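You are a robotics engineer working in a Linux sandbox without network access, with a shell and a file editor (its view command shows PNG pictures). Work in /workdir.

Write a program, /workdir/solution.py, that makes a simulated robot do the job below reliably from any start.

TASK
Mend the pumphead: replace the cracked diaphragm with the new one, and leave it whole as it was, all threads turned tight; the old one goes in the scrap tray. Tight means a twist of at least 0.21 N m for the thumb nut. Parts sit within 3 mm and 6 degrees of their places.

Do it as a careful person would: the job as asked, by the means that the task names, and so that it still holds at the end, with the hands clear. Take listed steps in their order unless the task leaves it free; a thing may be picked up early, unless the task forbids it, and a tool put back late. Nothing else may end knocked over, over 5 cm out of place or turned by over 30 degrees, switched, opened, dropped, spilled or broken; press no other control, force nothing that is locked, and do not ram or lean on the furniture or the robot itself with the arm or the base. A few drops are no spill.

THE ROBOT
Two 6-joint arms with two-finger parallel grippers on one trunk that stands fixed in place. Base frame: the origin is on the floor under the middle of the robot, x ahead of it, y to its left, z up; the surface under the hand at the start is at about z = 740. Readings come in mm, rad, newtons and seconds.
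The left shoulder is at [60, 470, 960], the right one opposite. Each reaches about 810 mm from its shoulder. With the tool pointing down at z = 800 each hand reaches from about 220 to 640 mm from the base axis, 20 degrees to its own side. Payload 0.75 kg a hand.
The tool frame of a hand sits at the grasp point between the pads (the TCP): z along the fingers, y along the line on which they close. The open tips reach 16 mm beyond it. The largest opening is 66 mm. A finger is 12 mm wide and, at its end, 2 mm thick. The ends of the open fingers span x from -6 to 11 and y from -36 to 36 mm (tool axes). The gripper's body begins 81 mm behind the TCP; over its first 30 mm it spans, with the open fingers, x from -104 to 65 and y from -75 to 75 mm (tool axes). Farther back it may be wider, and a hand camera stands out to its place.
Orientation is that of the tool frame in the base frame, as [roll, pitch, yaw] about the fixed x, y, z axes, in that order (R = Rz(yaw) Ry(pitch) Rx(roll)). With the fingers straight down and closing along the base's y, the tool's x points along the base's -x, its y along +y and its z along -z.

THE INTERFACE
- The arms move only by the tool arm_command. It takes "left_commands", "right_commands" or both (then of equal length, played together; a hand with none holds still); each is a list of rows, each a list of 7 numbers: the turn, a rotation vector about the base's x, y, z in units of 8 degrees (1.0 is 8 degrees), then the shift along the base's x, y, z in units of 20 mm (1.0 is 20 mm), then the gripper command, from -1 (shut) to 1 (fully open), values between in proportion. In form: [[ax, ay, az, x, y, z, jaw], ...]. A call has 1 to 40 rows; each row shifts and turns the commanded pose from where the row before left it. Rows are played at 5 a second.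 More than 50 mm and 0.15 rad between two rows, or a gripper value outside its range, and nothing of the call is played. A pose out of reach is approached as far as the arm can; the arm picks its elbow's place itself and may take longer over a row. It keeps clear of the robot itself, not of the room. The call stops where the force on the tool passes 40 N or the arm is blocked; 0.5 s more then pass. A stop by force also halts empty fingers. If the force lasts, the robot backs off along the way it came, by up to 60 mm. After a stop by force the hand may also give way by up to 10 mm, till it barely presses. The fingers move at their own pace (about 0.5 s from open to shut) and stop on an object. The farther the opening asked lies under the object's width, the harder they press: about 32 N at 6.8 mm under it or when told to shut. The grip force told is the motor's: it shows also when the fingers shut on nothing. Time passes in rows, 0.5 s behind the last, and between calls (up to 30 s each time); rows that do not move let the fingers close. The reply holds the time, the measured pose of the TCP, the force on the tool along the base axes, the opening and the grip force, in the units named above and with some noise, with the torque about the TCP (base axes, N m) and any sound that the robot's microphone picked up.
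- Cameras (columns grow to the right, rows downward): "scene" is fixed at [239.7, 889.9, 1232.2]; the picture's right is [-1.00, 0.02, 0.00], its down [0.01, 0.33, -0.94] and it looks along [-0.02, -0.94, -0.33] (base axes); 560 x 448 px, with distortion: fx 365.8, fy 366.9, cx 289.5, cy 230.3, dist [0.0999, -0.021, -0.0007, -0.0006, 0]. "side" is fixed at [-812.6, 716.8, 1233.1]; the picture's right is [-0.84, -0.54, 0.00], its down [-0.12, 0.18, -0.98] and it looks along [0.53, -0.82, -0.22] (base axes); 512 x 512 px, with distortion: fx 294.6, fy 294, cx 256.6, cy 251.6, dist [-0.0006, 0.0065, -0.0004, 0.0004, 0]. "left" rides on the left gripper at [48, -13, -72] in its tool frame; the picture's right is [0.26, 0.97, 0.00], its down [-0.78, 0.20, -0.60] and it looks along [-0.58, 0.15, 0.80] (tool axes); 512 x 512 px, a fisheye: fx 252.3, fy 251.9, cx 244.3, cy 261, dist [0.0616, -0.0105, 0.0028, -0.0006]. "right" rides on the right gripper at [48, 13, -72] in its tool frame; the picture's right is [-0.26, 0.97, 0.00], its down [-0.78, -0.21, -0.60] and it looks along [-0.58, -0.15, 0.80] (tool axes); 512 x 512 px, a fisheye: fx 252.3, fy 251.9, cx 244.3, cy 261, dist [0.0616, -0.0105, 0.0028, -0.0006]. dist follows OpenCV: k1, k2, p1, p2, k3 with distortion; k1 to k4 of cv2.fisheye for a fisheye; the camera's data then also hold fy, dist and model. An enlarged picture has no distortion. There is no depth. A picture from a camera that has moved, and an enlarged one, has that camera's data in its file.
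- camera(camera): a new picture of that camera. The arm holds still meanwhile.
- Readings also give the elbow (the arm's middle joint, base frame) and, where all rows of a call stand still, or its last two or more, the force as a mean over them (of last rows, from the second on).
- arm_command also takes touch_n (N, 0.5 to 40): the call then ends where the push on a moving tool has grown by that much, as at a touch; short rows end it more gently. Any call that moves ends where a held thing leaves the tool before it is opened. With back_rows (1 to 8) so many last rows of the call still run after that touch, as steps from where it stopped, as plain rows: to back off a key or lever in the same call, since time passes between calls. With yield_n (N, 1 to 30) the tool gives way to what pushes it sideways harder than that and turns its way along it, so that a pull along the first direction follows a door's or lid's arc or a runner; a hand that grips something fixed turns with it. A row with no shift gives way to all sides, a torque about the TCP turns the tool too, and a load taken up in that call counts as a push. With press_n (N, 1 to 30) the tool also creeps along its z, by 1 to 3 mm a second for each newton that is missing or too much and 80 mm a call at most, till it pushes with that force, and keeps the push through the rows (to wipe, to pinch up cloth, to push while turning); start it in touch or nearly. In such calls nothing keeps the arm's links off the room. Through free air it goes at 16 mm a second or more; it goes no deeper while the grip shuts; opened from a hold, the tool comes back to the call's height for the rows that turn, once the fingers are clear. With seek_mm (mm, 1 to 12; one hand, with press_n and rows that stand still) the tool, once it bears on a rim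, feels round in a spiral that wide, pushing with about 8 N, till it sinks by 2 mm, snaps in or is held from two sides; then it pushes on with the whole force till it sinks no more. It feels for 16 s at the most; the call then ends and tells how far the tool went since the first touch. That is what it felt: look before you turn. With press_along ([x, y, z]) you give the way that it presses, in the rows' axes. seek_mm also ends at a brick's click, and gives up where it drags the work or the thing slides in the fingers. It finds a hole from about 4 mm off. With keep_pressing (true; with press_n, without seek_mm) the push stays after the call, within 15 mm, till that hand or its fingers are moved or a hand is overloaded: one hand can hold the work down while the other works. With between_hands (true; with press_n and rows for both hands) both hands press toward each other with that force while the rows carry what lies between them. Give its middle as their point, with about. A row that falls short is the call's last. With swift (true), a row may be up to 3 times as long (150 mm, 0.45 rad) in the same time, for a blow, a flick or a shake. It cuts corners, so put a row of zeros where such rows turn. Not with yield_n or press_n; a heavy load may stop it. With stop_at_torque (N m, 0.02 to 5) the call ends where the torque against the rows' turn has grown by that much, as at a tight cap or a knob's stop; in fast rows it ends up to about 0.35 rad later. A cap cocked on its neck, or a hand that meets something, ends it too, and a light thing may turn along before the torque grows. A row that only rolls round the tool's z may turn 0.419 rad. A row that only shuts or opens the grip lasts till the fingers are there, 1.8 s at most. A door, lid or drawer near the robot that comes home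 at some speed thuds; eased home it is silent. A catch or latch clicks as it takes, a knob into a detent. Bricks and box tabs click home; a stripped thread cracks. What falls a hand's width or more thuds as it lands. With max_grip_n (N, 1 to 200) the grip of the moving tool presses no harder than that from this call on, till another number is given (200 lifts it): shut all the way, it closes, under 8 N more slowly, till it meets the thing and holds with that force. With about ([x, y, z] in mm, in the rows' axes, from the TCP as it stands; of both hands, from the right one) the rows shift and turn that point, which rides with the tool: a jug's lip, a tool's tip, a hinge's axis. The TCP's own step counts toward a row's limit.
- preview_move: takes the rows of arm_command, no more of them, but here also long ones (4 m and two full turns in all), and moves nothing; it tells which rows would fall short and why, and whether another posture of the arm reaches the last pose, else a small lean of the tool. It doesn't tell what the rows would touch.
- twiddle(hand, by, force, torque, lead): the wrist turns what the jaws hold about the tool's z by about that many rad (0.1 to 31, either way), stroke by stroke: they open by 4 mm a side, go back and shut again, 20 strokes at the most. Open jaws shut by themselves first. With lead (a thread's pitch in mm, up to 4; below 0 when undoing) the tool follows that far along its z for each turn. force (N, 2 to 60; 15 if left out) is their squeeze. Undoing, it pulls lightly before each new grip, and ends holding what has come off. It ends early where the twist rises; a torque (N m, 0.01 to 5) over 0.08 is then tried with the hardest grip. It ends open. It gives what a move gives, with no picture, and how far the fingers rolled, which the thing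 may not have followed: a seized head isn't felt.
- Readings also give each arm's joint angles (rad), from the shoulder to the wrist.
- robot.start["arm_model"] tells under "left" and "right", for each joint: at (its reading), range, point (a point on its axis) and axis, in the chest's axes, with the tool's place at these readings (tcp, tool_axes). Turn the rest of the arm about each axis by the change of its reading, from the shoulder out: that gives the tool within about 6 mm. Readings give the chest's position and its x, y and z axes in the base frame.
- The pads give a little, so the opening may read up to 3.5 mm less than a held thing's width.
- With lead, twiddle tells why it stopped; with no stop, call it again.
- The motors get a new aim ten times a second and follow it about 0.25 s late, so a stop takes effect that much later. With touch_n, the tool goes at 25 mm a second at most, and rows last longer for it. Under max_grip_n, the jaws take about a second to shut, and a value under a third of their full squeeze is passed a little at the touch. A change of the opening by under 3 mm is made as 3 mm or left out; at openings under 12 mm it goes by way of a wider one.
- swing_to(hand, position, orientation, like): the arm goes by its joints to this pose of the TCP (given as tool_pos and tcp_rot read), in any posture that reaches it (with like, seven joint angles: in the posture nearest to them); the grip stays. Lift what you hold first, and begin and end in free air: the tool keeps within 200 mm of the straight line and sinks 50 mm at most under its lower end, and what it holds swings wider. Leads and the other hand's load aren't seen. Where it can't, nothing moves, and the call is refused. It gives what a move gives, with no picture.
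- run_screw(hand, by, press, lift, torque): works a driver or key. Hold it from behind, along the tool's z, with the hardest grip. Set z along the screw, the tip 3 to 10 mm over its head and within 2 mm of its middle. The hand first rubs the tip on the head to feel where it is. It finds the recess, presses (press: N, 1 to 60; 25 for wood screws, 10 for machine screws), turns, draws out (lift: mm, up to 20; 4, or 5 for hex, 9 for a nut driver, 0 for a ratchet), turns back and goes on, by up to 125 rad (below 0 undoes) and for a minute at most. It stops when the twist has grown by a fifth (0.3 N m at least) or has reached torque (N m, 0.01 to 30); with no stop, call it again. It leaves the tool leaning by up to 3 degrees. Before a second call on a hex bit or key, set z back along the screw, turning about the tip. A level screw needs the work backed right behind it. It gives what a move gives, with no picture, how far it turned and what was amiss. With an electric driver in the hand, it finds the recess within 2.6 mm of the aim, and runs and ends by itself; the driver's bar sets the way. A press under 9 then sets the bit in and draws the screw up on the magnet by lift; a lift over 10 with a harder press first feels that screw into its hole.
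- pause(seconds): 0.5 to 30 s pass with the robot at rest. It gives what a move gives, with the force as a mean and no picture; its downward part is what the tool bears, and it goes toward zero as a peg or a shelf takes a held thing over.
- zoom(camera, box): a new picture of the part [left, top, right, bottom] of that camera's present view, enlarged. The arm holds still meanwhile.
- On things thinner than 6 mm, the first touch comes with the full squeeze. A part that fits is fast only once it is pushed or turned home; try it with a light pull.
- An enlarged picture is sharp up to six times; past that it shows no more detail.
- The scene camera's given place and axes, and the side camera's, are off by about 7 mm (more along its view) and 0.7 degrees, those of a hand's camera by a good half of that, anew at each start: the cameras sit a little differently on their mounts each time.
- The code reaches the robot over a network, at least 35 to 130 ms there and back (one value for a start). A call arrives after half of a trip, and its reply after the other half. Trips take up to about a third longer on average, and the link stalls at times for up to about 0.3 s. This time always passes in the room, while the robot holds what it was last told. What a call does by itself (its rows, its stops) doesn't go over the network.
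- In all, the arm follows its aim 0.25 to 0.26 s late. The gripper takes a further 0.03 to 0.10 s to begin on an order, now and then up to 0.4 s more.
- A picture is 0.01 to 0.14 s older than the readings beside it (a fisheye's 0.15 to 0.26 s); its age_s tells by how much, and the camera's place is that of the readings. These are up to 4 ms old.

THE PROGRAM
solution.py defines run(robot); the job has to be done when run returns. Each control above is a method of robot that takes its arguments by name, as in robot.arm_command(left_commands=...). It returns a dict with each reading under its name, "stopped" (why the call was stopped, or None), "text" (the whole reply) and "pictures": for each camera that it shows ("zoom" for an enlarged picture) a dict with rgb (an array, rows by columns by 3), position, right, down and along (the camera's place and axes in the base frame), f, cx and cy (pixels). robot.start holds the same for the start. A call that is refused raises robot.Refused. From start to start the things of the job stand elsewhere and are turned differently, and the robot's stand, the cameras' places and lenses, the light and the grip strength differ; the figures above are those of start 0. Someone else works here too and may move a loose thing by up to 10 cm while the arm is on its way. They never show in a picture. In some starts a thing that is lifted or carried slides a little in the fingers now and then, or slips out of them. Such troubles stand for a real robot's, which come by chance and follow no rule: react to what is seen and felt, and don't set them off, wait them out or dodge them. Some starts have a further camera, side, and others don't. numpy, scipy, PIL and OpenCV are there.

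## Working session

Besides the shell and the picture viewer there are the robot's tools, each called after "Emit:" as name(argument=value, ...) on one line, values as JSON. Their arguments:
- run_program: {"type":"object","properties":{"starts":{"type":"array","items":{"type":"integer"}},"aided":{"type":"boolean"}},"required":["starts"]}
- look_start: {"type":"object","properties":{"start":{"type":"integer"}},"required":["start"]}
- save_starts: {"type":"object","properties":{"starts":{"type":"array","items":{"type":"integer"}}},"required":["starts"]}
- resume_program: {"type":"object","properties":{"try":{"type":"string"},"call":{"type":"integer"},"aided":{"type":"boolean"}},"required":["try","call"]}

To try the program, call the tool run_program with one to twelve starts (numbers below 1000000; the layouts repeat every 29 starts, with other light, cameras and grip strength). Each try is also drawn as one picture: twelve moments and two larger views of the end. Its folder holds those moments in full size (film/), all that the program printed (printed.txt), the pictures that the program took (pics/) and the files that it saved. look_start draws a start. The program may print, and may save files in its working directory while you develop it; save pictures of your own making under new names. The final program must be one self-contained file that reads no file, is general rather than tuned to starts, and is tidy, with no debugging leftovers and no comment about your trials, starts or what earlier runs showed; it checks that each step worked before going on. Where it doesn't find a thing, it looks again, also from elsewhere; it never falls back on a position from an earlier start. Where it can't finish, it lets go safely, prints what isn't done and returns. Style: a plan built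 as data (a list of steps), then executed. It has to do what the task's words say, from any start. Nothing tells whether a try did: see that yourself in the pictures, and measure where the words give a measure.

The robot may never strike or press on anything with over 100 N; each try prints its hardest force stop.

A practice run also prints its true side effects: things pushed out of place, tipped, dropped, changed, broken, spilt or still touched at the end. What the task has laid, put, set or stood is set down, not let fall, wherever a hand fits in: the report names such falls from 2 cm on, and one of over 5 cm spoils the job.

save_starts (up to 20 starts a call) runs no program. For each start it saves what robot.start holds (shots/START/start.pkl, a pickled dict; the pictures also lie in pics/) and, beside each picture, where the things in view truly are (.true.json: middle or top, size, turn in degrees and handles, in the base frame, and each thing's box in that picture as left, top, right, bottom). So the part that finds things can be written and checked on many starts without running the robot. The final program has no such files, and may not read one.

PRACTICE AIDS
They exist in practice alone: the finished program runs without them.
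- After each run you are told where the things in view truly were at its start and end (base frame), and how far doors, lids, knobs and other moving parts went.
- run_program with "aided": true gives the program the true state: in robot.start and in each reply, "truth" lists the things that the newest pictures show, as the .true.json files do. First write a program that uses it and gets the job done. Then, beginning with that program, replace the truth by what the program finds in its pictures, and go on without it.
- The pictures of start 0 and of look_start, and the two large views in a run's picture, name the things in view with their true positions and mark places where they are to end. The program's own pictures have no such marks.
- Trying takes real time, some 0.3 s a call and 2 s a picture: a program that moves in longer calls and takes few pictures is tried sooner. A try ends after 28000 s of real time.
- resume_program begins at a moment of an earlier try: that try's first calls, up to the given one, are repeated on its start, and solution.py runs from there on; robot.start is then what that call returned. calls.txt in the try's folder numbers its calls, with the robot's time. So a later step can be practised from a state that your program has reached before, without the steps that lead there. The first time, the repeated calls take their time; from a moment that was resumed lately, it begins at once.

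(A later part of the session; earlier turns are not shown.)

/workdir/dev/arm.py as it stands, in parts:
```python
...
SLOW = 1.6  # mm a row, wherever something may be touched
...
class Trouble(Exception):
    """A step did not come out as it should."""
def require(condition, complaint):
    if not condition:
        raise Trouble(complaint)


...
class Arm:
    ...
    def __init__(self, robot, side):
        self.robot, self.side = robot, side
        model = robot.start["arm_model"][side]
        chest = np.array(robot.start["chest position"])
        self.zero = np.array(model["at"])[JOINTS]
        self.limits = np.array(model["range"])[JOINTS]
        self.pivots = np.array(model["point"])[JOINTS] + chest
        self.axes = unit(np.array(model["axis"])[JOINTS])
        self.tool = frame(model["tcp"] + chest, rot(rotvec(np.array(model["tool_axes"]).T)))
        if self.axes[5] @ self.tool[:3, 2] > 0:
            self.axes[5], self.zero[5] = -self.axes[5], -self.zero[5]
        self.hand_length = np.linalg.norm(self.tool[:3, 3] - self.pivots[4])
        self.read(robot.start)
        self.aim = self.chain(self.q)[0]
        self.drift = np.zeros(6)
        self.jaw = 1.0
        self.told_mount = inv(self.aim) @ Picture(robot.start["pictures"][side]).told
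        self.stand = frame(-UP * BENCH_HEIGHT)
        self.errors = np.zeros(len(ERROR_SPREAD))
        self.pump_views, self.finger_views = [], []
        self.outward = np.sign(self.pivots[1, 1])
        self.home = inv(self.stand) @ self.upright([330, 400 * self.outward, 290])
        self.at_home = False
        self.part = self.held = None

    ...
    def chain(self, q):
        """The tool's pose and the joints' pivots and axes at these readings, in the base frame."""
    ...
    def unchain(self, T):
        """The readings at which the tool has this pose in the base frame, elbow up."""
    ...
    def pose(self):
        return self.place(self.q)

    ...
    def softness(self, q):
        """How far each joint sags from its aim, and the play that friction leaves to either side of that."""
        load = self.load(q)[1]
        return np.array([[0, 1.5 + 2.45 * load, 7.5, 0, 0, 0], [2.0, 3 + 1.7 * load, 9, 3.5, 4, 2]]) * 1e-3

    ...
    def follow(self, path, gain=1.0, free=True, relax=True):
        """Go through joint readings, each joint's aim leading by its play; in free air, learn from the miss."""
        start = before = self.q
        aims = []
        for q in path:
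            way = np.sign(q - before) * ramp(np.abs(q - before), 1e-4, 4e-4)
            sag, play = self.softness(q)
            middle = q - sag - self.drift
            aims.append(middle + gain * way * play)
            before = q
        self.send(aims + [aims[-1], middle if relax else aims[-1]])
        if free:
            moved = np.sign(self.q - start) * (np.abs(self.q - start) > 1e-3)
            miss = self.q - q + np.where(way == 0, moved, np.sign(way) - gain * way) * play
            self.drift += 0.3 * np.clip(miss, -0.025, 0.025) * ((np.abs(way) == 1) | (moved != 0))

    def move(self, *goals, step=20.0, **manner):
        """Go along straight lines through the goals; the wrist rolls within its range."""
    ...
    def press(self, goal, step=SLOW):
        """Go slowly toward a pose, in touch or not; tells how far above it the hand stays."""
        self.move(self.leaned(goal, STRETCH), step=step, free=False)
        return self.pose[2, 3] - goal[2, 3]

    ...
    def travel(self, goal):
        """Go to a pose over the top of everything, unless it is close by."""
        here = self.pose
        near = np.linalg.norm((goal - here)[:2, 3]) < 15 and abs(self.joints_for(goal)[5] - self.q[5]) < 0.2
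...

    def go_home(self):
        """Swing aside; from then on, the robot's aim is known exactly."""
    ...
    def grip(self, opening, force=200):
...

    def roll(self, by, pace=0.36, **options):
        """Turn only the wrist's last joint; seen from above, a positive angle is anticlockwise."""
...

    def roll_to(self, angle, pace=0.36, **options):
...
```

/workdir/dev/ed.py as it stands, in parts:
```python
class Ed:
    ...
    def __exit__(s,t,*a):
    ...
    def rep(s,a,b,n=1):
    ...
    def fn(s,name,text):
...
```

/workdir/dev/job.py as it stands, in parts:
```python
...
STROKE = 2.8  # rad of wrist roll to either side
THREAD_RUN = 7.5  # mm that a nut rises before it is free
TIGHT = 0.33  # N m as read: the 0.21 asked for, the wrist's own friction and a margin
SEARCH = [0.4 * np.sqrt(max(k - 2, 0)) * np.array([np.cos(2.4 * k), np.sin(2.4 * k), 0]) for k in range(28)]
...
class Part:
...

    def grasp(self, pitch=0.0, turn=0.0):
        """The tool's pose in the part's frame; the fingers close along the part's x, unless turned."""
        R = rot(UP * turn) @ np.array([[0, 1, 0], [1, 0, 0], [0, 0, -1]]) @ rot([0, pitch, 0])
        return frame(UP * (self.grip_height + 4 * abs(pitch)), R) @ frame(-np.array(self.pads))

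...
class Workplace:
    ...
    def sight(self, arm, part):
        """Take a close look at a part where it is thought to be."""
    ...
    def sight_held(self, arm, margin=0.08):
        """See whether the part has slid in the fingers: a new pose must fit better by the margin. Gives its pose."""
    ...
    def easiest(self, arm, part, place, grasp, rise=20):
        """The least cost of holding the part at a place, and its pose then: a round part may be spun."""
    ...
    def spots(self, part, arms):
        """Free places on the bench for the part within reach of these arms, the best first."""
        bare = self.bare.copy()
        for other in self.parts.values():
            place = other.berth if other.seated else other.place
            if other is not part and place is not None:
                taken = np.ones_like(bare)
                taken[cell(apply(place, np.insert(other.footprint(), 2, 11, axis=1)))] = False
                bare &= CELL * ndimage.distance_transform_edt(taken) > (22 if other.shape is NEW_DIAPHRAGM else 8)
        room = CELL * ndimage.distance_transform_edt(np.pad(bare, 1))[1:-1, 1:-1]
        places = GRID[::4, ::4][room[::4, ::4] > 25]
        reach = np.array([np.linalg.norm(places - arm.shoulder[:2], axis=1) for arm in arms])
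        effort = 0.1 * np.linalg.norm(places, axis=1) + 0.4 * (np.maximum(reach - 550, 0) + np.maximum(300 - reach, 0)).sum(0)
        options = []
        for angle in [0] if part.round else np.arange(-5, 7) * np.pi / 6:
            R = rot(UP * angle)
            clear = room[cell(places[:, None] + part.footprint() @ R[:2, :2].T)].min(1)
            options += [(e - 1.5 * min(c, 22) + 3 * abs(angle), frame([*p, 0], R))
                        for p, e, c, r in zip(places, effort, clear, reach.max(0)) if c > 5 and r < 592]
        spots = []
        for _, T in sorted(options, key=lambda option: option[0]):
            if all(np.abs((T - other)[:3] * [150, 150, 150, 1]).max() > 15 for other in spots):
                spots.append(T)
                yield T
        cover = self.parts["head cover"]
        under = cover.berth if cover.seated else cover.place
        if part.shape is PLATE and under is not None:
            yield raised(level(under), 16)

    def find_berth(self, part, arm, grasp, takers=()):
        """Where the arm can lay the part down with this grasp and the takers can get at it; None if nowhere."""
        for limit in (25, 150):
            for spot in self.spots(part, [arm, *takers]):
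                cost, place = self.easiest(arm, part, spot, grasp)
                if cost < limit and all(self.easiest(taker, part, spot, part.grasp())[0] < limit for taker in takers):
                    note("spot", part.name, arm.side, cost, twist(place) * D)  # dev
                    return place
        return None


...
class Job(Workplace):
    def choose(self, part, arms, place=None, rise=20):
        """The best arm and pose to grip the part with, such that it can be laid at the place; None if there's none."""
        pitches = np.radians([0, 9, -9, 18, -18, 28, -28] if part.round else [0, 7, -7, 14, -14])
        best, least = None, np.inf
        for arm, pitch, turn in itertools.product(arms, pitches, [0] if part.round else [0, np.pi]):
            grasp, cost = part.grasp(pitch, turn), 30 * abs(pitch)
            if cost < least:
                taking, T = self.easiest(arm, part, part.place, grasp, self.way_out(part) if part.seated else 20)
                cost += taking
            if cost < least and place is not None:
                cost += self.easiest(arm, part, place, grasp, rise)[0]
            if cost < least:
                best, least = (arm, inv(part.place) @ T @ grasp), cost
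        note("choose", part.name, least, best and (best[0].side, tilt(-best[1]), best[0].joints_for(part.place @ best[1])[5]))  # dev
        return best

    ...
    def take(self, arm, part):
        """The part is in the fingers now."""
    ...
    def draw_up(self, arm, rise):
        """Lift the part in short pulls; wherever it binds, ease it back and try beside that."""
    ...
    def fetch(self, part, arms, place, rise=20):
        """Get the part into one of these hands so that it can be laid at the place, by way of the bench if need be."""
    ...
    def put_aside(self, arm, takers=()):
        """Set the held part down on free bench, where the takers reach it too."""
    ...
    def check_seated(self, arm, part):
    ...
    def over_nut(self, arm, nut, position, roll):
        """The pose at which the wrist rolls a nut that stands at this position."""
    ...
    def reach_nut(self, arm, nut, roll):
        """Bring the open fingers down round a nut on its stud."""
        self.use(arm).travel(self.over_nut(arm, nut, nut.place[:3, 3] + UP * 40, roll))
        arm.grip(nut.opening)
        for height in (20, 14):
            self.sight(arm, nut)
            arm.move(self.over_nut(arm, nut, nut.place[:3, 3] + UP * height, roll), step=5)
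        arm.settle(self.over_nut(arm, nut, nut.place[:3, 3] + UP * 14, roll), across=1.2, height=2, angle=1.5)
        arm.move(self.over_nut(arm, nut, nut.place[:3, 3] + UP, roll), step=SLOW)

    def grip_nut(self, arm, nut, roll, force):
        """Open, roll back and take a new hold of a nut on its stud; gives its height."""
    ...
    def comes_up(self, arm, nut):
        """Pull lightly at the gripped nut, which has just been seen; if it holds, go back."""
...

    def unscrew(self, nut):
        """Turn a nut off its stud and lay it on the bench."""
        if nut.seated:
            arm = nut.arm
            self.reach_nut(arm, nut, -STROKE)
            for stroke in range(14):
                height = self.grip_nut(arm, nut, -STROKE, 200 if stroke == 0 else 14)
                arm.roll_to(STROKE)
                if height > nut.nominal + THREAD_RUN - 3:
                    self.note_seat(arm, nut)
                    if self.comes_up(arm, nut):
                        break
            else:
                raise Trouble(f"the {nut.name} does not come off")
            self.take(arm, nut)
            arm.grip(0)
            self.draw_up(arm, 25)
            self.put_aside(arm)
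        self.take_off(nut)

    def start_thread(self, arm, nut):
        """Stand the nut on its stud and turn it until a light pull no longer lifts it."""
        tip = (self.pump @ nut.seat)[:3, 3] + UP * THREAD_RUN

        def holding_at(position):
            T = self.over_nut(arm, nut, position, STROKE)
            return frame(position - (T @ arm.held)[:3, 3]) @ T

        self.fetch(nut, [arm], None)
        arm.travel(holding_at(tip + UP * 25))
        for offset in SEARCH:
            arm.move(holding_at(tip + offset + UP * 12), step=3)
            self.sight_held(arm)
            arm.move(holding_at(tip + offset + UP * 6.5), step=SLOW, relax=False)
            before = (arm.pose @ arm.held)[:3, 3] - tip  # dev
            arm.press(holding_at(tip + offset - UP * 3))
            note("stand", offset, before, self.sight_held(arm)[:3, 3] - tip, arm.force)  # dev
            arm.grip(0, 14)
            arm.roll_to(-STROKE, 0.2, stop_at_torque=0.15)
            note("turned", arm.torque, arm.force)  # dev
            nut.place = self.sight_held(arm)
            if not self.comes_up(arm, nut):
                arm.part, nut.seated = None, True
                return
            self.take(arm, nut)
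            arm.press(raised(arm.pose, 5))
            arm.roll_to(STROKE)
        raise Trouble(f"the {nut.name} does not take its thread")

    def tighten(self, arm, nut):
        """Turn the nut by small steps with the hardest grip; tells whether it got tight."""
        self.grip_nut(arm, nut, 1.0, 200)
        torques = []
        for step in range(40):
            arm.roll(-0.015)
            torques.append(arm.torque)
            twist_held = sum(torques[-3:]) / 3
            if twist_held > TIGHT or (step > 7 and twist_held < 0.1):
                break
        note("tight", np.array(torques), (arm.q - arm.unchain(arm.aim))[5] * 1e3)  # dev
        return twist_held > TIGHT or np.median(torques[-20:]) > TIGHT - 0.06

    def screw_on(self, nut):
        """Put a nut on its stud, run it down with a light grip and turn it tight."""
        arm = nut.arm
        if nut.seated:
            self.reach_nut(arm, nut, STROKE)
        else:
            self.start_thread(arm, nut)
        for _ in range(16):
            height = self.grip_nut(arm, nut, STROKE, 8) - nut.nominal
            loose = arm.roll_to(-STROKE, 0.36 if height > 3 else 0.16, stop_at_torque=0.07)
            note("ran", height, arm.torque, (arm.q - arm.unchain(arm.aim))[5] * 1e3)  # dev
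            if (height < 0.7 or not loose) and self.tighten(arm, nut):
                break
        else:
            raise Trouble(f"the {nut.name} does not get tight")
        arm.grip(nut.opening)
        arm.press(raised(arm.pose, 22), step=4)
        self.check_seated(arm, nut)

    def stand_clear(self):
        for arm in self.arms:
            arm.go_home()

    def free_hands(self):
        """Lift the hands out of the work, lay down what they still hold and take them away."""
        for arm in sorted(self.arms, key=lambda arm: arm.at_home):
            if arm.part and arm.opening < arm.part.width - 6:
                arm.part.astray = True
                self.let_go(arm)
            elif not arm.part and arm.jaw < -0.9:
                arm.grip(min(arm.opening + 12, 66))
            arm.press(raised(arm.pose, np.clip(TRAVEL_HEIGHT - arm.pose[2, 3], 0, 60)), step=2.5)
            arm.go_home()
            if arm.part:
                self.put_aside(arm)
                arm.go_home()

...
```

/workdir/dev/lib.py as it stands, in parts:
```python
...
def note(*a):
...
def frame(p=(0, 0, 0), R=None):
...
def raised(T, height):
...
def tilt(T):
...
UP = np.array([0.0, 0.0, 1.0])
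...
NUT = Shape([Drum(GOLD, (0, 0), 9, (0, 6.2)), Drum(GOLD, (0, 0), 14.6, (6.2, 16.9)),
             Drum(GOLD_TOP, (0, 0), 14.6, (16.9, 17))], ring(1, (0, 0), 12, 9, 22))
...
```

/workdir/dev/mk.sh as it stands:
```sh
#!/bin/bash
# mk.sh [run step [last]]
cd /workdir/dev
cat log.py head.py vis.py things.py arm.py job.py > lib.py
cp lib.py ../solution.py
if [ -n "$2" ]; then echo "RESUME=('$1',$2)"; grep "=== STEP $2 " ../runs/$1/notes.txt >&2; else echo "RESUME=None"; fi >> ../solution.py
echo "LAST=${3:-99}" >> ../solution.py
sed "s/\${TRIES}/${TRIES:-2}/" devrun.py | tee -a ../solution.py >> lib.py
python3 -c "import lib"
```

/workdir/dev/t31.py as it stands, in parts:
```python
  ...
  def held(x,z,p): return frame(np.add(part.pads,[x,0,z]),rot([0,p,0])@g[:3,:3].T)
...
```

```bash
cd /workdir/dev; cat > /tmp/p.py <<'E'
import sys; sys.path.insert(0,'/workdir/dev')
from ed import Ed
with Ed('arm.py') as e:
    e.rep("""                self.aim = self.chain(self.q)[0]
                if "stop""","""                self.aim = self.chain(self.q - self.softness(self.q)[0] - self.drift)[0]
                if "stop""")
    e.rep("0.3 * np.clip(miss, -0.025, 0.025) *","0.3 * miss / max(np.abs(miss).max() / 0.025, 1) *")
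with Ed('job.py') as e:
    e.rep("if other is not part and place is not None:","if other is not part and place is not None and place[2, 3] < 8:")
    e.rep("""                if cost < limit and all(self.easiest(taker, part, spot, part.grasp())[0] < limit for taker in takers):
""","""                if cost < limit and all(any(self.easiest(taker, part, spot, part.grasp(turn=turn))[0] < limit
                                            for turn in (0, np.pi)) for taker in takers):
""")
    e.rep("def grasp(self, pitch=0.0, turn=0.0):","def grasp(self, pitch=0.0, turn=0.0, shift=0.0):")
    e.rep("frame(UP * (self.grip_height + 4 * abs(pitch)), R)","frame([0, shift, self.grip_height + 4 * abs(pitch)], R)")
    e.rep("""        best, least = None, np.inf
        for arm, pitch, turn in itertools.product(arms, pitches, [0] if part.round else [0, np.pi]):
            grasp, cost = part.grasp(pitch, turn), 30 * abs(pitch)
""","""        turns, shifts = [0] if part.round else [0, np.pi], [0] if part.round or place is not None else [0, 20, -20, 38, -38]
        if part.shape is NUT and place is not None:
            pitches, place = [0], None
        best, least = None, np.inf
        for shift, arm, pitch, turn in itertools.product(shifts, arms, pitches, turns):
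            grasp, cost = part.grasp(pitch, turn, shift), 30 * abs(pitch) + 2 * abs(shift)
""")
    e.fn("start_thread",'''    def stand_on_stud(self, arm, nut, offset):
        """Stand the nut on the tip of its stud, and keep pressing it lightly."""
        def holding_at(height):
            T = self.over_nut(arm, nut, tip + UP * height, STROKE)
            return frame(tip + UP * height - (T @ arm.held)[:3, 3]) @ T

        tip = (self.pump @ nut.seat)[:3, 3] + offset + UP * THREAD_RUN
        if not arm.part:
            self.fetch(nut, [arm], frame(tip))
        arm.travel(holding_at(25))
        for _ in range(10):
            arm.move(holding_at(12), step=3)
            self.sight_held(arm)
            require(tilt(-arm.held) < 4 and abs(arm.held[0, 3]) < 3, f"the {nut.name} sits badly in the fingers")
            arm.move(holding_at(6.5), step=SLOW, relax=False)
            note("over tip", (arm.pose @ arm.held)[:3, 3] - tip)  # dev
            if np.linalg.norm((arm.pose @ arm.held)[:2, 3] - tip[:2]) < 2:
                arm.press(holding_at(-3))
                seen = self.sight_held(arm)
                note("stand", offset, seen[:3, 3] - tip, arm.force)  # dev
                if np.linalg.norm(seen[:2, 3] - tip[:2]) < 1.5 and seen[2, 3] < tip[2] + 2.5 and tilt(-arm.held) < 5:
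                    arm.part, nut.place, nut.seated = None, seen, True
                    arm.grip(0, 14)
                    return
                arm.press(holding_at(10))
        raise Trouble(f"the {nut.name} does not get onto its stud")''')
    e.fn("tighten",'''    def tighten(self, arm, nut):
        """Turn the nut by small steps with the hardest grip; tells whether it got tight."""
        self.grip_nut(arm, nut, 0.5, 200)
        torques = []
        for step in range(40):
            arm.roll(-0.015)
            torques.append(arm.torque)
            twist_held = sum(torques[-3:]) / 3
            if twist_held > TIGHT or (step > 7 and twist_held < 0.1):
                break
        note("tight", np.array(torques), (arm.q - arm.unchain(arm.aim))[5] * 1e3)  # dev
        return twist_held > TIGHT or np.median(torques[-20:]) > TIGHT - 0.06

    def leave_nut(self, arm, nut):
        arm.grip(nut.opening)
        arm.press(raised(arm.pose, 22), step=4)''')
    e.fn("screw_on",'''    def screw_on(self, nut):
        """Put a nut on its stud, run it down with a light grip and turn it tight."""
        arm = nut.arm
        for offset in SEARCH[2:]:
            if nut.seated:
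                self.grip_nut(arm, nut, STROKE, 8)
            else:
                self.stand_on_stud(arm, nut, offset)
            height = nut.place[2, 3] - nut.nominal
            loose = arm.roll_to(-STROKE, 0.36 if 3 < height < THREAD_RUN - 1 else 0.16, stop_at_torque=0.09)
            note("ran", height, loose, arm.torque)  # dev
            if not loose or height < 0.5:
                self.leave_nut(arm, nut)
                arm.go_home()
                if height < 3 and self.tighten(arm, nut):
                    self.leave_nut(arm, nut)
                    return self.check_seated(arm, nut)
            elif height > THREAD_RUN - 1:
                self.sight(arm, nut)
                if self.comes_up(arm, nut):
                    self.lift_nut(arm, nut)
        raise Trouble(f"the {nut.name} does not get tight")''')
    e.rep("""        arm.grip(nut.opening)
        arm.roll_to(roll)
        self.sight(arm, nut)
""","""        if arm.pose[2, 3] > nut.place[2, 3] + 40:
            self.reach_nut(arm, nut, roll)
        else:
            arm.grip(nut.opening)
            arm.roll_to(roll)
        self.sight(arm, nut)
""")
    e.rep("""            self.take(arm, nut)
            arm.grip(0)
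            self.draw_up(arm, 25)
""","""            self.lift_nut(arm, nut)
""")
    e.rep('''    def unscrew(self, nut):''','''    def lift_nut(self, arm, nut):
        self.take(arm, nut)
        arm.grip(0)
        self.draw_up(arm, 25)

    def unscrew(self, nut):''')
    e.rep("            self.reach_nut(arm, nut, -STROKE)\n","")
    e.rep("        if arm.pose[2, 3] > nut.place[2, 3] + 40:","        if np.linalg.norm((arm.pose - self.over_nut(arm, nut, nut.place[:3, 3], roll))[:3, 3]) > 12:")
    e.rep("""            if arm.part:
                self.put_aside(arm)
""","""            if arm.part:
                self.put_aside(arm, [arm])
""")
E
python3 /tmp/p.py; TRIES=4 ./mk.sh
```

```text
(no output)
```

Emit:
run_program(starts=[7,9,10,11,12,15,20,26], aided=true)

```text
start 7: the program ran to its end; ended at 1432 s after 865 calls; force stops 0; side effects: none; picture: runs/024_start7/film.png
truly, at the start (base frame, mm): new diaphragm middle [421.0, 183.0, 752.0], turned 119.0 degrees; valve plate middle [482.0, -80.0, 844.0], turned -90.0 degrees; head cover middle [482.0, -80.0, 862.0], turned -90.0 degrees; thumb nut middle [482.0, -41.0, 878.0], turned -90.0 degrees; thumb nut middle [482.0, -119.0, 878.0], turned -90.0 degrees; scrap tray top [492.0, -315.0, 744.0], turned 90.0 degrees; spares block middle [482.0, 90.0, 748.0], turned -90.0 degrees; blue lead middle [409.0, 273.0, 743.0]; spare pump middle [482.0, -120.0, 810.0], turned -90.0 degrees; blue plug middle [503.0, 249.0, 746.0], turned 90.0 degrees; blue plug middle [503.0, 296.0, 746.0], turned 90.0 degrees; blue lead middle [409.0, 368.0, 743.0]; blue plug middle [503.0, 344.0, 746.0], turned 90.0 degrees; scrap tray middle [492.0, -315.0, 752.0], turned -90.0 degrees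; blue plug middle [503.0, 391.0, 746.0], turned 90.0 degrees
truly, at the end (base frame, mm): new diaphragm middle [480.0, -80.0, 833.0], turned 60.0 degrees; valve plate middle [480.0, -80.0, 844.0], turned -90.0 degrees; head cover middle [479.0, -80.0, 862.0], turned -90.0 degrees; thumb nut middle [374.0, -117.0, 748.0], turned -88.0 degrees; thumb nut middle [373.0, -268.0, 748.0], turned -179.0 degrees; cracked diaphragm middle [495.0, -314.0, 756.0], turned 120.0 degrees; scrap tray top [492.0, -315.0, 744.0], turned 90.0 degrees; spare pump middle [480.0, -120.0, 810.0], turned -90.0 degrees; scrap tray middle [492.0, -315.0, 752.0], turned -90.0 degrees; spares block middle [482.0, 90.0, 748.0], turned -90.0 degrees; blue lead middle [409.0, 368.0, 743.0]; blue lead middle [409.0, 273.0, 743.0]; blue plug middle [503.0, 391.0, 746.0], turned 90.0 degrees; blue plug middle [503.0, 438.0, 746.0], turned 90.0 degrees; blue plug middle [503.0, 344.0, 746.0], turned 90.0 degrees; blue plug middle [503.0, 296.0, 746.0], turned 90.0 degrees
truly, parts that move: brown mailer left inner wall turns from 90 (shut) to 0 (open) degrees: 0 at the start, 0 to 0 on the way, 0 at the end; brown mailer left wall top turns from 90 (shut) to 0 (open) degrees: 0 at the start, 0 to 0 on the way, 0 at the end; brown mailer left front ear turns from 90 (shut) to 0 (open) degrees: -0 at the start, -0 to -0 on the way, -0 at the end; brown mailer left outer wall turns from 90 (shut) to 0 (open) degrees: -0 at the start, -0 to -0 on the way, -0 at the end; brown mailer left back ear turns from 90 (shut) to 0 (open) degrees: 0 at the start, 0 to 0 on the way, 0 at the end
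Trouble while trying to screw on the outer nut: the outer nut sits badly in the fingers.
Trouble while trying to screw on the outer nut: the outer nut sits badly in the fingers.
Trouble while trying to screw on the outer nut: the outer nut sits badly in the fingers.
Trouble while trying to screw on the outer nut: the outer nut could not be handed over.
GAVE UP screw on outer nut

start 9: the program ran to its end; ended at 1872 s after 1177 calls; force stops 1, the hardest at 40 N; side effects: none; picture: runs/024_start9/film.png
truly, at the start (base frame, mm): new diaphragm middle [317.0, 71.0, 752.0], turned 125.0 degrees; valve plate middle [432.0, -30.0, 844.0], turned -90.0 degrees; head cover middle [432.0, -30.0, 862.0], turned -90.0 degrees; thumb nut middle [432.0, 9.0, 878.0], turned -90.0 degrees; thumb nut middle [432.0, -69.0, 878.0], turned -90.0 degrees; scrap tray top [442.0, -265.0, 744.0], turned 90.0 degrees; scrap tray middle [442.0, -265.0, 752.0], turned -90.0 degrees; spare pump middle [432.0, -70.0, 810.0], turned -90.0 degrees; cold pack middle [402.0, -440.0, 748.0], turned -95.0 degrees; sample case middle [512.0, -440.0, 749.0], turned -86.0 degrees; spares block middle [432.0, 140.0, 748.0], turned -90.0 degrees; leaflet middle [695.0, -42.0, 873.0], turned -92.0 degrees; blue lead middle [359.0, 323.0, 743.0]; brown mailer left inner wall middle [419.0, -556.0, 741.0], turned to 0.0 degrees (shut 90.0, open 0.0); blue plug middle [453.0, 299.0, 746.0], turned 90.0 degrees; brown mailer left wall top middle [419.0, -590.0, 741.0], turned to 0.0 degrees (shut 90.0, open 0.0)
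truly, at the end (base frame, mm): new diaphragm middle [433.0, -29.0, 833.0], turned 139.0 degrees; valve plate middle [433.0, -30.0, 844.0], turned -90.0 degrees; head cover middle [433.0, -30.0, 862.0], turned -90.0 degrees; thumb nut middle [433.0, 9.0, 878.0], turned 158.0 degrees; thumb nut middle [432.0, -69.0, 878.0], turned -7.0 degrees; cracked diaphragm middle [445.0, -263.0, 756.0], turned -75.0 degrees; scrap tray top [442.0, -265.0, 744.0], turned 90.0 degrees; cold pack middle [402.0, -440.0, 748.0], turned -95.0 degrees; blue lead middle [359.0, 323.0, 743.0]; blue plug middle [453.0, 441.0, 746.0], turned 90.0 degrees; blue plug middle [453.0, 299.0, 746.0], turned 90.0 degrees; scrap tray middle [442.0, -265.0, 752.0], turned -90.0 degrees; sample case middle [512.0, -440.0, 749.0], turned -86.0 degrees; brown mailer left inner wall middle [419.0, -556.0, 741.0], turned to 0.0 degrees (shut 90.0, open 0.0); brown mailer left wall top middle [419.0, -590.0, 741.0], turned to 0.0 degrees (shut 90.0, open 0.0); brown mailer left front ear middle [330.0, -634.0, 741.0], turned to -0.0 degrees (shut 90.0, open 0.0)
truly, parts that move: brown mailer left inner wall turns from 90 (shut) to 0 (open) degrees: 0 at the start, 0 to 0 on the way, 0 at the end; brown mailer left wall top turns from 90 (shut) to 0 (open) degrees: 0 at the start, 0 to 0 on the way, 0 at the end; brown mailer left front ear turns from 90 (shut) to 0 (open) degrees: -0 at the start, -0 to -0 on the way, -0 at the end; brown mailer left outer wall turns from 90 (shut) to 0 (open) degrees: -0 at the start, -0 to -0 on the way, -0 at the end; brown mailer left lid wing turns from 90 (shut) to 0 (open) degrees: 0 at the start, 0 to 0 on the way, 0 at the end
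Trouble while trying to unscrew the outer nut: stopped in row 8 (left hand): the held thing left the tool; the commanded pose is now the measured one.
Trouble while trying to unscrew the outer nut: stopped in row 14 (left hand): the held thing left the tool; the commanded pose is now the measured one.
Trouble while trying to unscrew the outer nut: the outer nut is not where it was.
Trouble while trying to screw on the outer nut: stopped in row 4 (left hand): the force on the tool passed its limit at 40 N (the readings are from after the stop); the commanded pose is now the measured one.
Trouble while trying to screw on the outer nut: stopped in row 6 (left hand): the held thing left the tool; the commanded pose is now the measured one.
Trouble while trying to screw on the outer nut: stopped in row 1 (left hand): the held thing left the tool; the commanded pose is now the measured one.
DONE

start 10: the program ran to its end; ended at 1394 s after 853 calls; force stops 0; side effects: none; picture: runs/024_start10/film.png
truly, at the start (base frame, mm): new diaphragm middle [286.0, 183.0, 752.0], turned -173.0 degrees; valve plate middle [382.0, 120.0, 844.0], turned -90.0 degrees; head cover middle [382.0, 120.0, 862.0], turned -90.0 degrees; thumb nut middle [382.0, 159.0, 878.0], turned -90.0 degrees; thumb nut middle [382.0, 81.0, 878.0], turned -90.0 degrees; scrap tray top [392.0, -115.0, 744.0], turned 90.0 degrees; spare pump middle [382.0, 80.0, 810.0], turned -90.0 degrees; scrap tray middle [392.0, -115.0, 752.0], turned -90.0 degrees; cold pack middle [352.0, -290.0, 748.0], turned -95.0 degrees; spares block middle [382.0, 290.0, 748.0], turned -90.0 degrees; sample case middle [462.0, -290.0, 749.0], turned -86.0 degrees; blue plug middle [403.0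, 449.0, 746.0], turned 90.0 degrees; blue lead middle [309.0, 473.0, 743.0]; blue plug middle [403.0, 496.0, 746.0], turned 90.0 degrees
truly, at the end (base frame, mm): valve plate middle [382.0, 119.0, 844.0], turned -90.0 degrees; head cover middle [381.0, 121.0, 862.0], turned -90.0 degrees; thumb nut middle [382.0, 159.0, 878.0], turned 1.0 degrees; thumb nut middle [382.0, 81.0, 878.0], turned -22.0 degrees; cracked diaphragm middle [394.0, -113.0, 756.0], turned -179.0 degrees; scrap tray top [392.0, -115.0, 744.0], turned 90.0 degrees; brown mailer left inner wall middle [369.0, -406.0, 741.0], turned to 0.0 degrees (shut 90.0, open 0.0); brown mailer left wall top middle [369.0, -440.0, 741.0], turned to 0.0 degrees (shut 90.0, open 0.0); blue plug middle [403.0, 449.0, 746.0], turned 90.0 degrees; brown mailer left outer wall middle [369.0, -475.0, 741.0], turned to -0.0 degrees (shut 90.0, open 0.0); cold pack middle [352.0, -290.0, 748.0], turned -95.0 degrees; brown mailer left front ear middle [280.0, -484.0, 741.0], turned to -0.0 degrees (shut 90.0, open 0.0); spares block middle [382.0, 290.0, 748.0], turned -90.0 degrees; blue plug middle [403.0, 544.0, 746.0], turned 90.0 degrees; brown mailer left back ear middle [459.0, -484.0, 741.0], turned to 0.0 degrees (shut 90.0, open 0.0); sample case middle [462.0, -290.0, 749.0], turned -86.0 degrees
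truly, parts that move: brown mailer left inner wall turns from 90 (shut) to 0 (open) degrees: 0 at the start, 0 to 0 on the way, 0 at the end; brown mailer left wall top turns from 90 (shut) to 0 (open) degrees: 0 at the start, 0 to 0 on the way, 0 at the end; brown mailer left outer wall turns from 90 (shut) to 0 (open) degrees: -0 at the start, -0 to -0 on the way, -0 at the end; brown mailer left front ear turns from 90 (shut) to 0 (open) degrees: -0 at the start, -0 to -0 on the way, -0 at the end; brown mailer left back ear turns from 90 (shut) to 0 (open) degrees: 0 at the start, 0 to 0 on the way, 0 at the end; brown mailer front wall turns from 90 (shut) to 0 (open) degrees: 0 at the start, 0 to 0 on the way, 0 at the end
Trouble while trying to scrap the cracked diaphragm: something keeps the hand from the cracked diaphragm.
DONE

start 11: the program ran to its end; ended at 1408 s after 867 calls; force stops 0; side effects: none; picture: runs/024_start11/film.png
truly, at the start (base frame, mm): new diaphragm middle [428.0, 331.0, 752.0], turned 32.0 degrees; valve plate middle [432.0, 70.0, 844.0], turned -90.0 degrees; head cover middle [432.0, 70.0, 862.0], turned -90.0 degrees; thumb nut middle [432.0, 109.0, 878.0], turned -90.0 degrees; thumb nut middle [432.0, 31.0, 878.0], turned -90.0 degrees; scrap tray top [442.0, -165.0, 744.0], turned 90.0 degrees; spare pump middle [432.0, 30.0, 810.0], turned -90.0 degrees; scrap tray middle [442.0, -165.0, 752.0], turned -90.0 degrees; cold pack middle [402.0, -340.0, 748.0], turned -95.0 degrees; spares block middle [432.0, 240.0, 748.0], turned -90.0 degrees; sample case middle [512.0, -340.0, 749.0], turned -86.0 degrees; leaflet middle [692.0, 154.0, 873.0], turned -70.0 degrees
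truly, at the end (base frame, mm): new diaphragm middle [432.0, 70.0, 833.0], turned -148.0 degrees; valve plate middle [433.0, 69.0, 844.0], turned -90.0 degrees; head cover middle [433.0, 70.0, 862.0], turned -90.0 degrees; thumb nut middle [432.0, 109.0, 878.0], turned -25.0 degrees; thumb nut middle [432.0, 31.0, 878.0], turned 71.0 degrees; cracked diaphragm middle [444.0, -164.0, 756.0], turned -180.0 degrees; scrap tray top [442.0, -165.0, 744.0], turned 90.0 degrees; blue lead middle [358.0, 423.0, 743.0]; cold pack middle [402.0, -340.0, 748.0], turned -95.0 degrees; brown mailer left inner wall middle [420.0, -456.0, 741.0], turned to 0.0 degrees (shut 90.0, open 0.0); blue plug middle [453.0, 400.0, 746.0], turned 90.0 degrees; blue lead middle [358.0, 518.0, 743.0]; blue plug middle [453.0, 446.0, 746.0], turned 90.0 degrees; brown mailer left wall top middle [420.0, -490.0, 741.0], turned to 0.0 degrees (shut 90.0, open 0.0); brown mailer left front ear middle [331.0, -534.0, 741.0], turned to -0.0 degrees (shut 90.0, open 0.0); brown mailer left outer wall middle [420.0, -525.0, 741.0], turned to -0.0 degrees (shut 90.0, open 0.0)
truly, parts that move: brown mailer left inner wall turns from 90 (shut) to 0 (open) degrees: 0 at the start, 0 to 0 on the way, 0 at the end; brown mailer left wall top turns from 90 (shut) to 0 (open) degrees: 0 at the start, 0 to 0 on the way, 0 at the end; brown mailer left front ear turns from 90 (shut) to 0 (open) degrees: -0 at the start, -0 to -0 on the way, -0 at the end; brown mailer left outer wall turns from 90 (shut) to 0 (open) degrees: -0 at the start, -0 to -0 on the way, -0 at the end; brown mailer left back ear turns from 90 (shut) to 0 (open) degrees: 0 at the start, 0 to 0 on the way, 0 at the end; brown mailer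 front wall turns from 90 (shut) to 0 (open) degrees: 0 at the start, 0 to 0 on the way, 0 at the end
DONE

start 12: the program ran to its end; ended at 1473 s after 839 calls; force stops 0; side effects: none; picture: runs/024_start12/film.png
truly, at the start (base frame, mm): new diaphragm middle [307.0, 124.0, 752.0], turned 12.0 degrees; valve plate middle [432.0, 70.0, 844.0], turned -90.0 degrees; head cover middle [432.0, 70.0, 862.0], turned -90.0 degrees; thumb nut middle [432.0, 109.0, 878.0], turned -90.0 degrees; thumb nut middle [432.0, 31.0, 878.0], turned -90.0 degrees; scrap tray top [442.0, -165.0, 744.0], turned 90.0 degrees; spare pump middle [432.0, 30.0, 810.0], turned -90.0 degrees; scrap tray middle [442.0, -165.0, 752.0], turned -90.0 degrees; spares block middle [432.0, 240.0, 748.0], turned -90.0 degrees; cold pack middle [402.0, -340.0, 748.0], turned -95.0 degrees; blue lead middle [359.0, 423.0, 743.0]; blue plug middle [453.0, 399.0, 746.0], turned 90.0 degrees; sample case middle [512.0, -340.0, 749.0], turned -86.0 degrees; blue plug middle [453.0, 446.0, 746.0], turned 90.0 degrees
truly, at the end (base frame, mm): new diaphragm middle [432.0, 70.0, 833.0], turned 42.0 degrees; valve plate middle [433.0, 70.0, 844.0], turned -90.0 degrees; head cover middle [432.0, 70.0, 862.0], turned -90.0 degrees; thumb nut middle [432.0, 109.0, 878.0], turned -13.0 degrees; thumb nut middle [432.0, 31.0, 878.0], turned 139.0 degrees; cracked diaphragm middle [444.0, -163.0, 756.0], turned -104.0 degrees; scrap tray top [442.0, -165.0, 744.0], turned 90.0 degrees; blue lead middle [359.0, 423.0, 743.0]; cold pack middle [402.0, -340.0, 748.0], turned -95.0 degrees; blue plug middle [453.0, 399.0, 746.0], turned 90.0 degrees; brown mailer left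 inner wall middle [419.0, -456.0, 741.0], turned to 0.0 degrees (shut 90.0, open 0.0); blue lead middle [359.0, 518.0, 743.0]; blue plug middle [453.0, 446.0, 746.0], turned 90.0 degrees; brown mailer left wall top middle [419.0, -490.0, 741.0], turned to 0.0 degrees (shut 90.0, open 0.0); brown mailer left front ear middle [330.0, -534.0, 741.0], turned to -0.0 degrees (shut 90.0, open 0.0); blue plug middle [453.0, 494.0, 746.0], turned 90.0 degrees
truly, parts that move: brown mailer left inner wall turns from 90 (shut) to 0 (open) degrees: 0 at the start, 0 to 0 on the way, 0 at the end; brown mailer left wall top turns from 90 (shut) to 0 (open) degrees: 0 at the start, 0 to 0 on the way, 0 at the end; brown mailer left front ear turns from 90 (shut) to 0 (open) degrees: -0 at the start, -0 to -0 on the way, -0 at the end; brown mailer left outer wall turns from 90 (shut) to 0 (open) degrees: -0 at the start, -0 to -0 on the way, -0 at the end; brown mailer left back ear turns from 90 (shut) to 0 (open) degrees: 0 at the start, 0 to 0 on the way, 0 at the end; brown mailer front wall turns from 90 (shut) to 0 (open) degrees: 0 at the start, 0 to 0 on the way, 0 at the end
Trouble while trying to screw on the motor-side nut: the motor-side nut is not where it was.
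DONE

start 15: the program ran to its end; ended at 1370 s after 819 calls; force stops 0; side effects: none; picture: runs/024_start15/film.png
truly, at the start (base frame, mm): new diaphragm middle [456.0, 37.0, 752.0], turned -158.0 degrees; valve plate middle [432.0, -80.0, 844.0], turned -90.0 degrees; head cover middle [432.0, -80.0, 862.0], turned -90.0 degrees; thumb nut middle [432.0, -41.0, 878.0], turned -90.0 degrees; thumb nut middle [432.0, -119.0, 878.0], turned -90.0 degrees; scrap tray top [442.0, -315.0, 744.0], turned 90.0 degrees; scrap tray middle [442.0, -315.0, 752.0], turned -90.0 degrees; spare pump middle [432.0, -120.0, 810.0], turned -90.0 degrees; blue lead middle [359.0, 273.0, 743.0]; blue plug middle [453.0, 249.0, 746.0], turned 90.0 degrees; spares block middle [552.0, 69.0, 748.0], turned -76.0 degrees; cold pack middle [402.0, -490.0, 748.0], turned -95.0 degrees; blue plug middle [453.0, 296.0, 746.0], turned 90.0 degrees; sample case middle [512.0, -490.0, 749.0], turned -86.0 degrees; blue plug middle [453.0, 344.0, 746.0], turned 90.0 degrees; blue lead middle [359.0, 368.0, 743.0]
truly, at the end (base frame, mm): new diaphragm middle [432.0, -80.0, 833.0], turned -56.0 degrees; valve plate middle [432.0, -80.0, 844.0], turned -90.0 degrees; head cover middle [433.0, -81.0, 862.0], turned -90.0 degrees; thumb nut middle [432.0, -41.0, 878.0], turned -68.0 degrees; thumb nut middle [432.0, -119.0, 878.0], turned -30.0 degrees; cracked diaphragm middle [445.0, -315.0, 756.0], turned -75.0 degrees; scrap tray top [442.0, -315.0, 744.0], turned 90.0 degrees; blue lead middle [359.0, 368.0, 743.0]; cold pack middle [402.0, -490.0, 748.0], turned -95.0 degrees; blue plug middle [453.0, 391.0, 746.0], turned 90.0 degrees; blue plug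 middle [453.0, 438.0, 746.0], turned 90.0 degrees; blue plug middle [453.0, 344.0, 746.0], turned 90.0 degrees; blue lead middle [359.0, 273.0, 743.0]; scrap tray middle [442.0, -315.0, 752.0], turned -90.0 degrees; blue plug middle [453.0, 296.0, 746.0], turned 90.0 degrees; blue plug middle [453.0, 249.0, 746.0], turned 90.0 degrees
truly, parts that move: brown mailer left inner wall turns from 90 (shut) to 0 (open) degrees: 0 at the start, 0 to 0 on the way, 0 at the end; brown mailer left wall top turns from 90 (shut) to 0 (open) degrees: 0 at the start, 0 to 0 on the way, 0 at the end; brown mailer left front ear turns from 90 (shut) to 0 (open) degrees: -0 at the start, -0 to -0 on the way, -0 at the end
Trouble while trying to lift off the head cover: stopped in row 7 (right hand): the held thing left the tool; the commanded pose is now the measured one.
Trouble while trying to screw on the outer nut: stopped in row 5 (right hand): the held thing left the tool; the commanded pose is now the measured one.
DONE

start 20: the program ran to its end; ended at 1066 s after 585 calls; force stops 0; side effects: none; picture: runs/024_start20/film.png
truly, at the start (base frame, mm): new diaphragm middle [352.0, 269.0, 752.0], turned 29.0 degrees; valve plate middle [332.0, 20.0, 844.0], turned -90.0 degrees; head cover middle [332.0, 20.0, 862.0], turned -90.0 degrees; thumb nut middle [332.0, 59.0, 878.0], turned -90.0 degrees; thumb nut middle [332.0, -19.0, 878.0], turned -90.0 degrees; scrap tray top [342.0, -215.0, 744.0], turned 90.0 degrees; spare pump middle [332.0, -20.0, 810.0], turned -90.0 degrees; spares block middle [332.0, 190.0, 748.0], turned -90.0 degrees; scrap tray middle [342.0, -215.0, 752.0], turned -90.0 degrees; leaflet middle [591.0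, 119.0, 873.0], turned -72.0 degrees; blue plug middle [353.0, 349.0, 746.0], turned 90.0 degrees; blue lead middle [259.0, 373.0, 743.0]; blue plug middle [353.0, 396.0, 746.0], turned 90.0 degrees; cold pack middle [302.0, -390.0, 748.0], turned -95.0 degrees; sample case middle [412.0, -390.0, 749.0], turned -86.0 degrees; blue plug middle [353.0, 444.0, 746.0], turned 90.0 degrees
truly, at the end (base frame, mm): new diaphragm middle [332.0, 20.0, 833.0], turned -151.0 degrees; valve plate middle [596.0, -198.0, 750.0], turned -91.0 degrees; head cover middle [462.0, -99.0, 748.0], turned -90.0 degrees; thumb nut middle [443.0, 68.0, 748.0], turned -159.0 degrees; thumb nut middle [473.0, -230.0, 748.0], turned 156.0 degrees; cracked diaphragm middle [343.0, -213.0, 756.0], turned 120.0 degrees; scrap tray top [342.0, -215.0, 744.0], turned 90.0 degrees; blue plug middle [353.0, 396.0, 746.0], turned 90.0 degrees; blue plug middle [353.0, 444.0, 746.0], turned 90.0 degrees; blue plug middle [353.0, 349.0, 746.0], turned 90.0 degrees; blue lead middle [259.0, 373.0, 743.0]; blue plug middle [353.0, 491.0, 746.0], turned 90.0 degrees; blue lead middle [259.0, 468.0, 743.0]; blue plug middle [353.0, 538.0, 746.0], turned 90.0 degrees; sample case middle [412.0, -390.0, 749.0], turned -86.0 degrees; scrap tray middle [342.0, -215.0, 752.0], turned -90.0 degrees
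truly, parts that move: brown mailer left inner wall turns from 90 (shut) to 0 (open) degrees: 0 at the start, 0 to 0 on the way, 0 at the end; brown mailer left wall top turns from 90 (shut) to 0 (open) degrees: 0 at the start, 0 to 0 on the way, 0 at the end; brown mailer left outer wall turns from 90 (shut) to 0 (open) degrees: -0 at the start, -0 to -0 on the way, -0 at the end; brown mailer left back ear turns from 90 (shut) to 0 (open) degrees: 0 at the start, 0 to 0 on the way, 0 at the end; brown mailer left front ear turns from 90 (shut) to 0 (open) degrees: -0 at the start, -0 to -0 on the way, -0 at the end; brown mailer left lid wing turns from 90 (shut) to 0 (open) degrees: 0 at the start, 0 to 0 on the way, 0 at the end; brown mailer tuck flap turns from 90 (shut) to 0 (open) degrees: -0 at the start, -0 to -0 on the way, -0 at the end; brown mailer lid turns from 90 (shut) to 0 (open) degrees: -0 at the start, -0 to -0 on the way, -0 at the end
Trouble while trying to put back the valve plate: the valve plate is not where it was.
Trouble while trying to put back the valve plate: the valve plate is not in sight.
Trouble while trying to put back the valve plate: the valve plate is not in sight.
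Trouble while trying to put back the valve plate: the valve plate is not in sight.
GAVE UP put back valve plate

start 26: the program ran to its end; ended at 1484 s after 878 calls; force stops 0; side effects: none; picture: runs/024_start26/film.png
truly, at the start (base frame, mm): new diaphragm middle [419.0, 133.0, 752.0], turned 6.0 degrees; valve plate middle [432.0, -30.0, 844.0], turned -90.0 degrees; head cover middle [432.0, -30.0, 862.0], turned -90.0 degrees; thumb nut middle [432.0, 9.0, 878.0], turned -90.0 degrees; thumb nut middle [432.0, -69.0, 878.0], turned -90.0 degrees; scrap tray top [442.0, -265.0, 744.0], turned 90.0 degrees; spare pump middle [432.0, -70.0, 810.0], turned -90.0 degrees; scrap tray middle [442.0, -265.0, 752.0], turned -90.0 degrees; leaflet middle [666.0, -161.0, 873.0], turned -92.0 degrees; spares block middle [446.0, 155.0, 748.0], turned -120.0 degrees; cold pack middle [402.0, -440.0, 748.0], turned -95.0 degrees; sample case middle [512.0, -440.0, 749.0], turned -86.0 degrees; blue lead middle [359.0, 323.0, 743.0]; blue plug middle [453.0, 299.0, 746.0], turned 90.0 degrees; blue plug middle [453.0, 346.0, 746.0], turned 90.0 degrees
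truly, at the end (base frame, mm): new diaphragm middle [431.0, -30.0, 833.0], turned 23.0 degrees; valve plate middle [432.0, -29.0, 844.0], turned -90.0 degrees; head cover middle [432.0, -29.0, 862.0], turned -90.0 degrees; thumb nut middle [432.0, 9.0, 878.0], turned 177.0 degrees; thumb nut middle [432.0, -69.0, 878.0], turned -6.0 degrees; cracked diaphragm middle [443.0, -263.0, 756.0], turned -75.0 degrees; scrap tray top [442.0, -265.0, 744.0], turned 90.0 degrees; blue lead middle [359.0, 418.0, 743.0]; cold pack middle [402.0, -440.0, 748.0], turned -95.0 degrees; blue lead middle [359.0, 323.0, 743.0]; blue plug middle [453.0, 394.0, 746.0], turned 90.0 degrees; blue plug middle [453.0, 441.0, 746.0], turned 90.0 degrees; blue plug middle [453.0, 346.0, 746.0], turned 90.0 degrees; blue plug middle [453.0, 488.0, 746.0], turned 90.0 degrees; blue plug middle [453.0, 299.0, 746.0], turned 90.0 degrees; scrap tray middle [442.0, -265.0, 752.0], turned -90.0 degrees
truly, parts that move: brown mailer left inner wall turns from 90 (shut) to 0 (open) degrees: 0 at the start, 0 to 0 on the way, 0 at the end; brown mailer left wall top turns from 90 (shut) to 0 (open) degrees: 0 at the start, 0 to 0 on the way, 0 at the end; brown mailer left front ear turns from 90 (shut) to 0 (open) degrees: -0 at the start, -0 to -0 on the way, -0 at the end; brown mailer left outer wall turns from 90 (shut) to 0 (open) degrees: -0 at the start, -0 to -0 on the way, -0 at the end; brown mailer left back ear turns from 90 (shut) to 0 (open) degrees: 0 at the start, 0 to 0 on the way, 0 at the end
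Trouble while trying to screw on the outer nut: stopped in row 5 (left hand): the held thing left the tool; the commanded pose is now the measured one.
DONE
```

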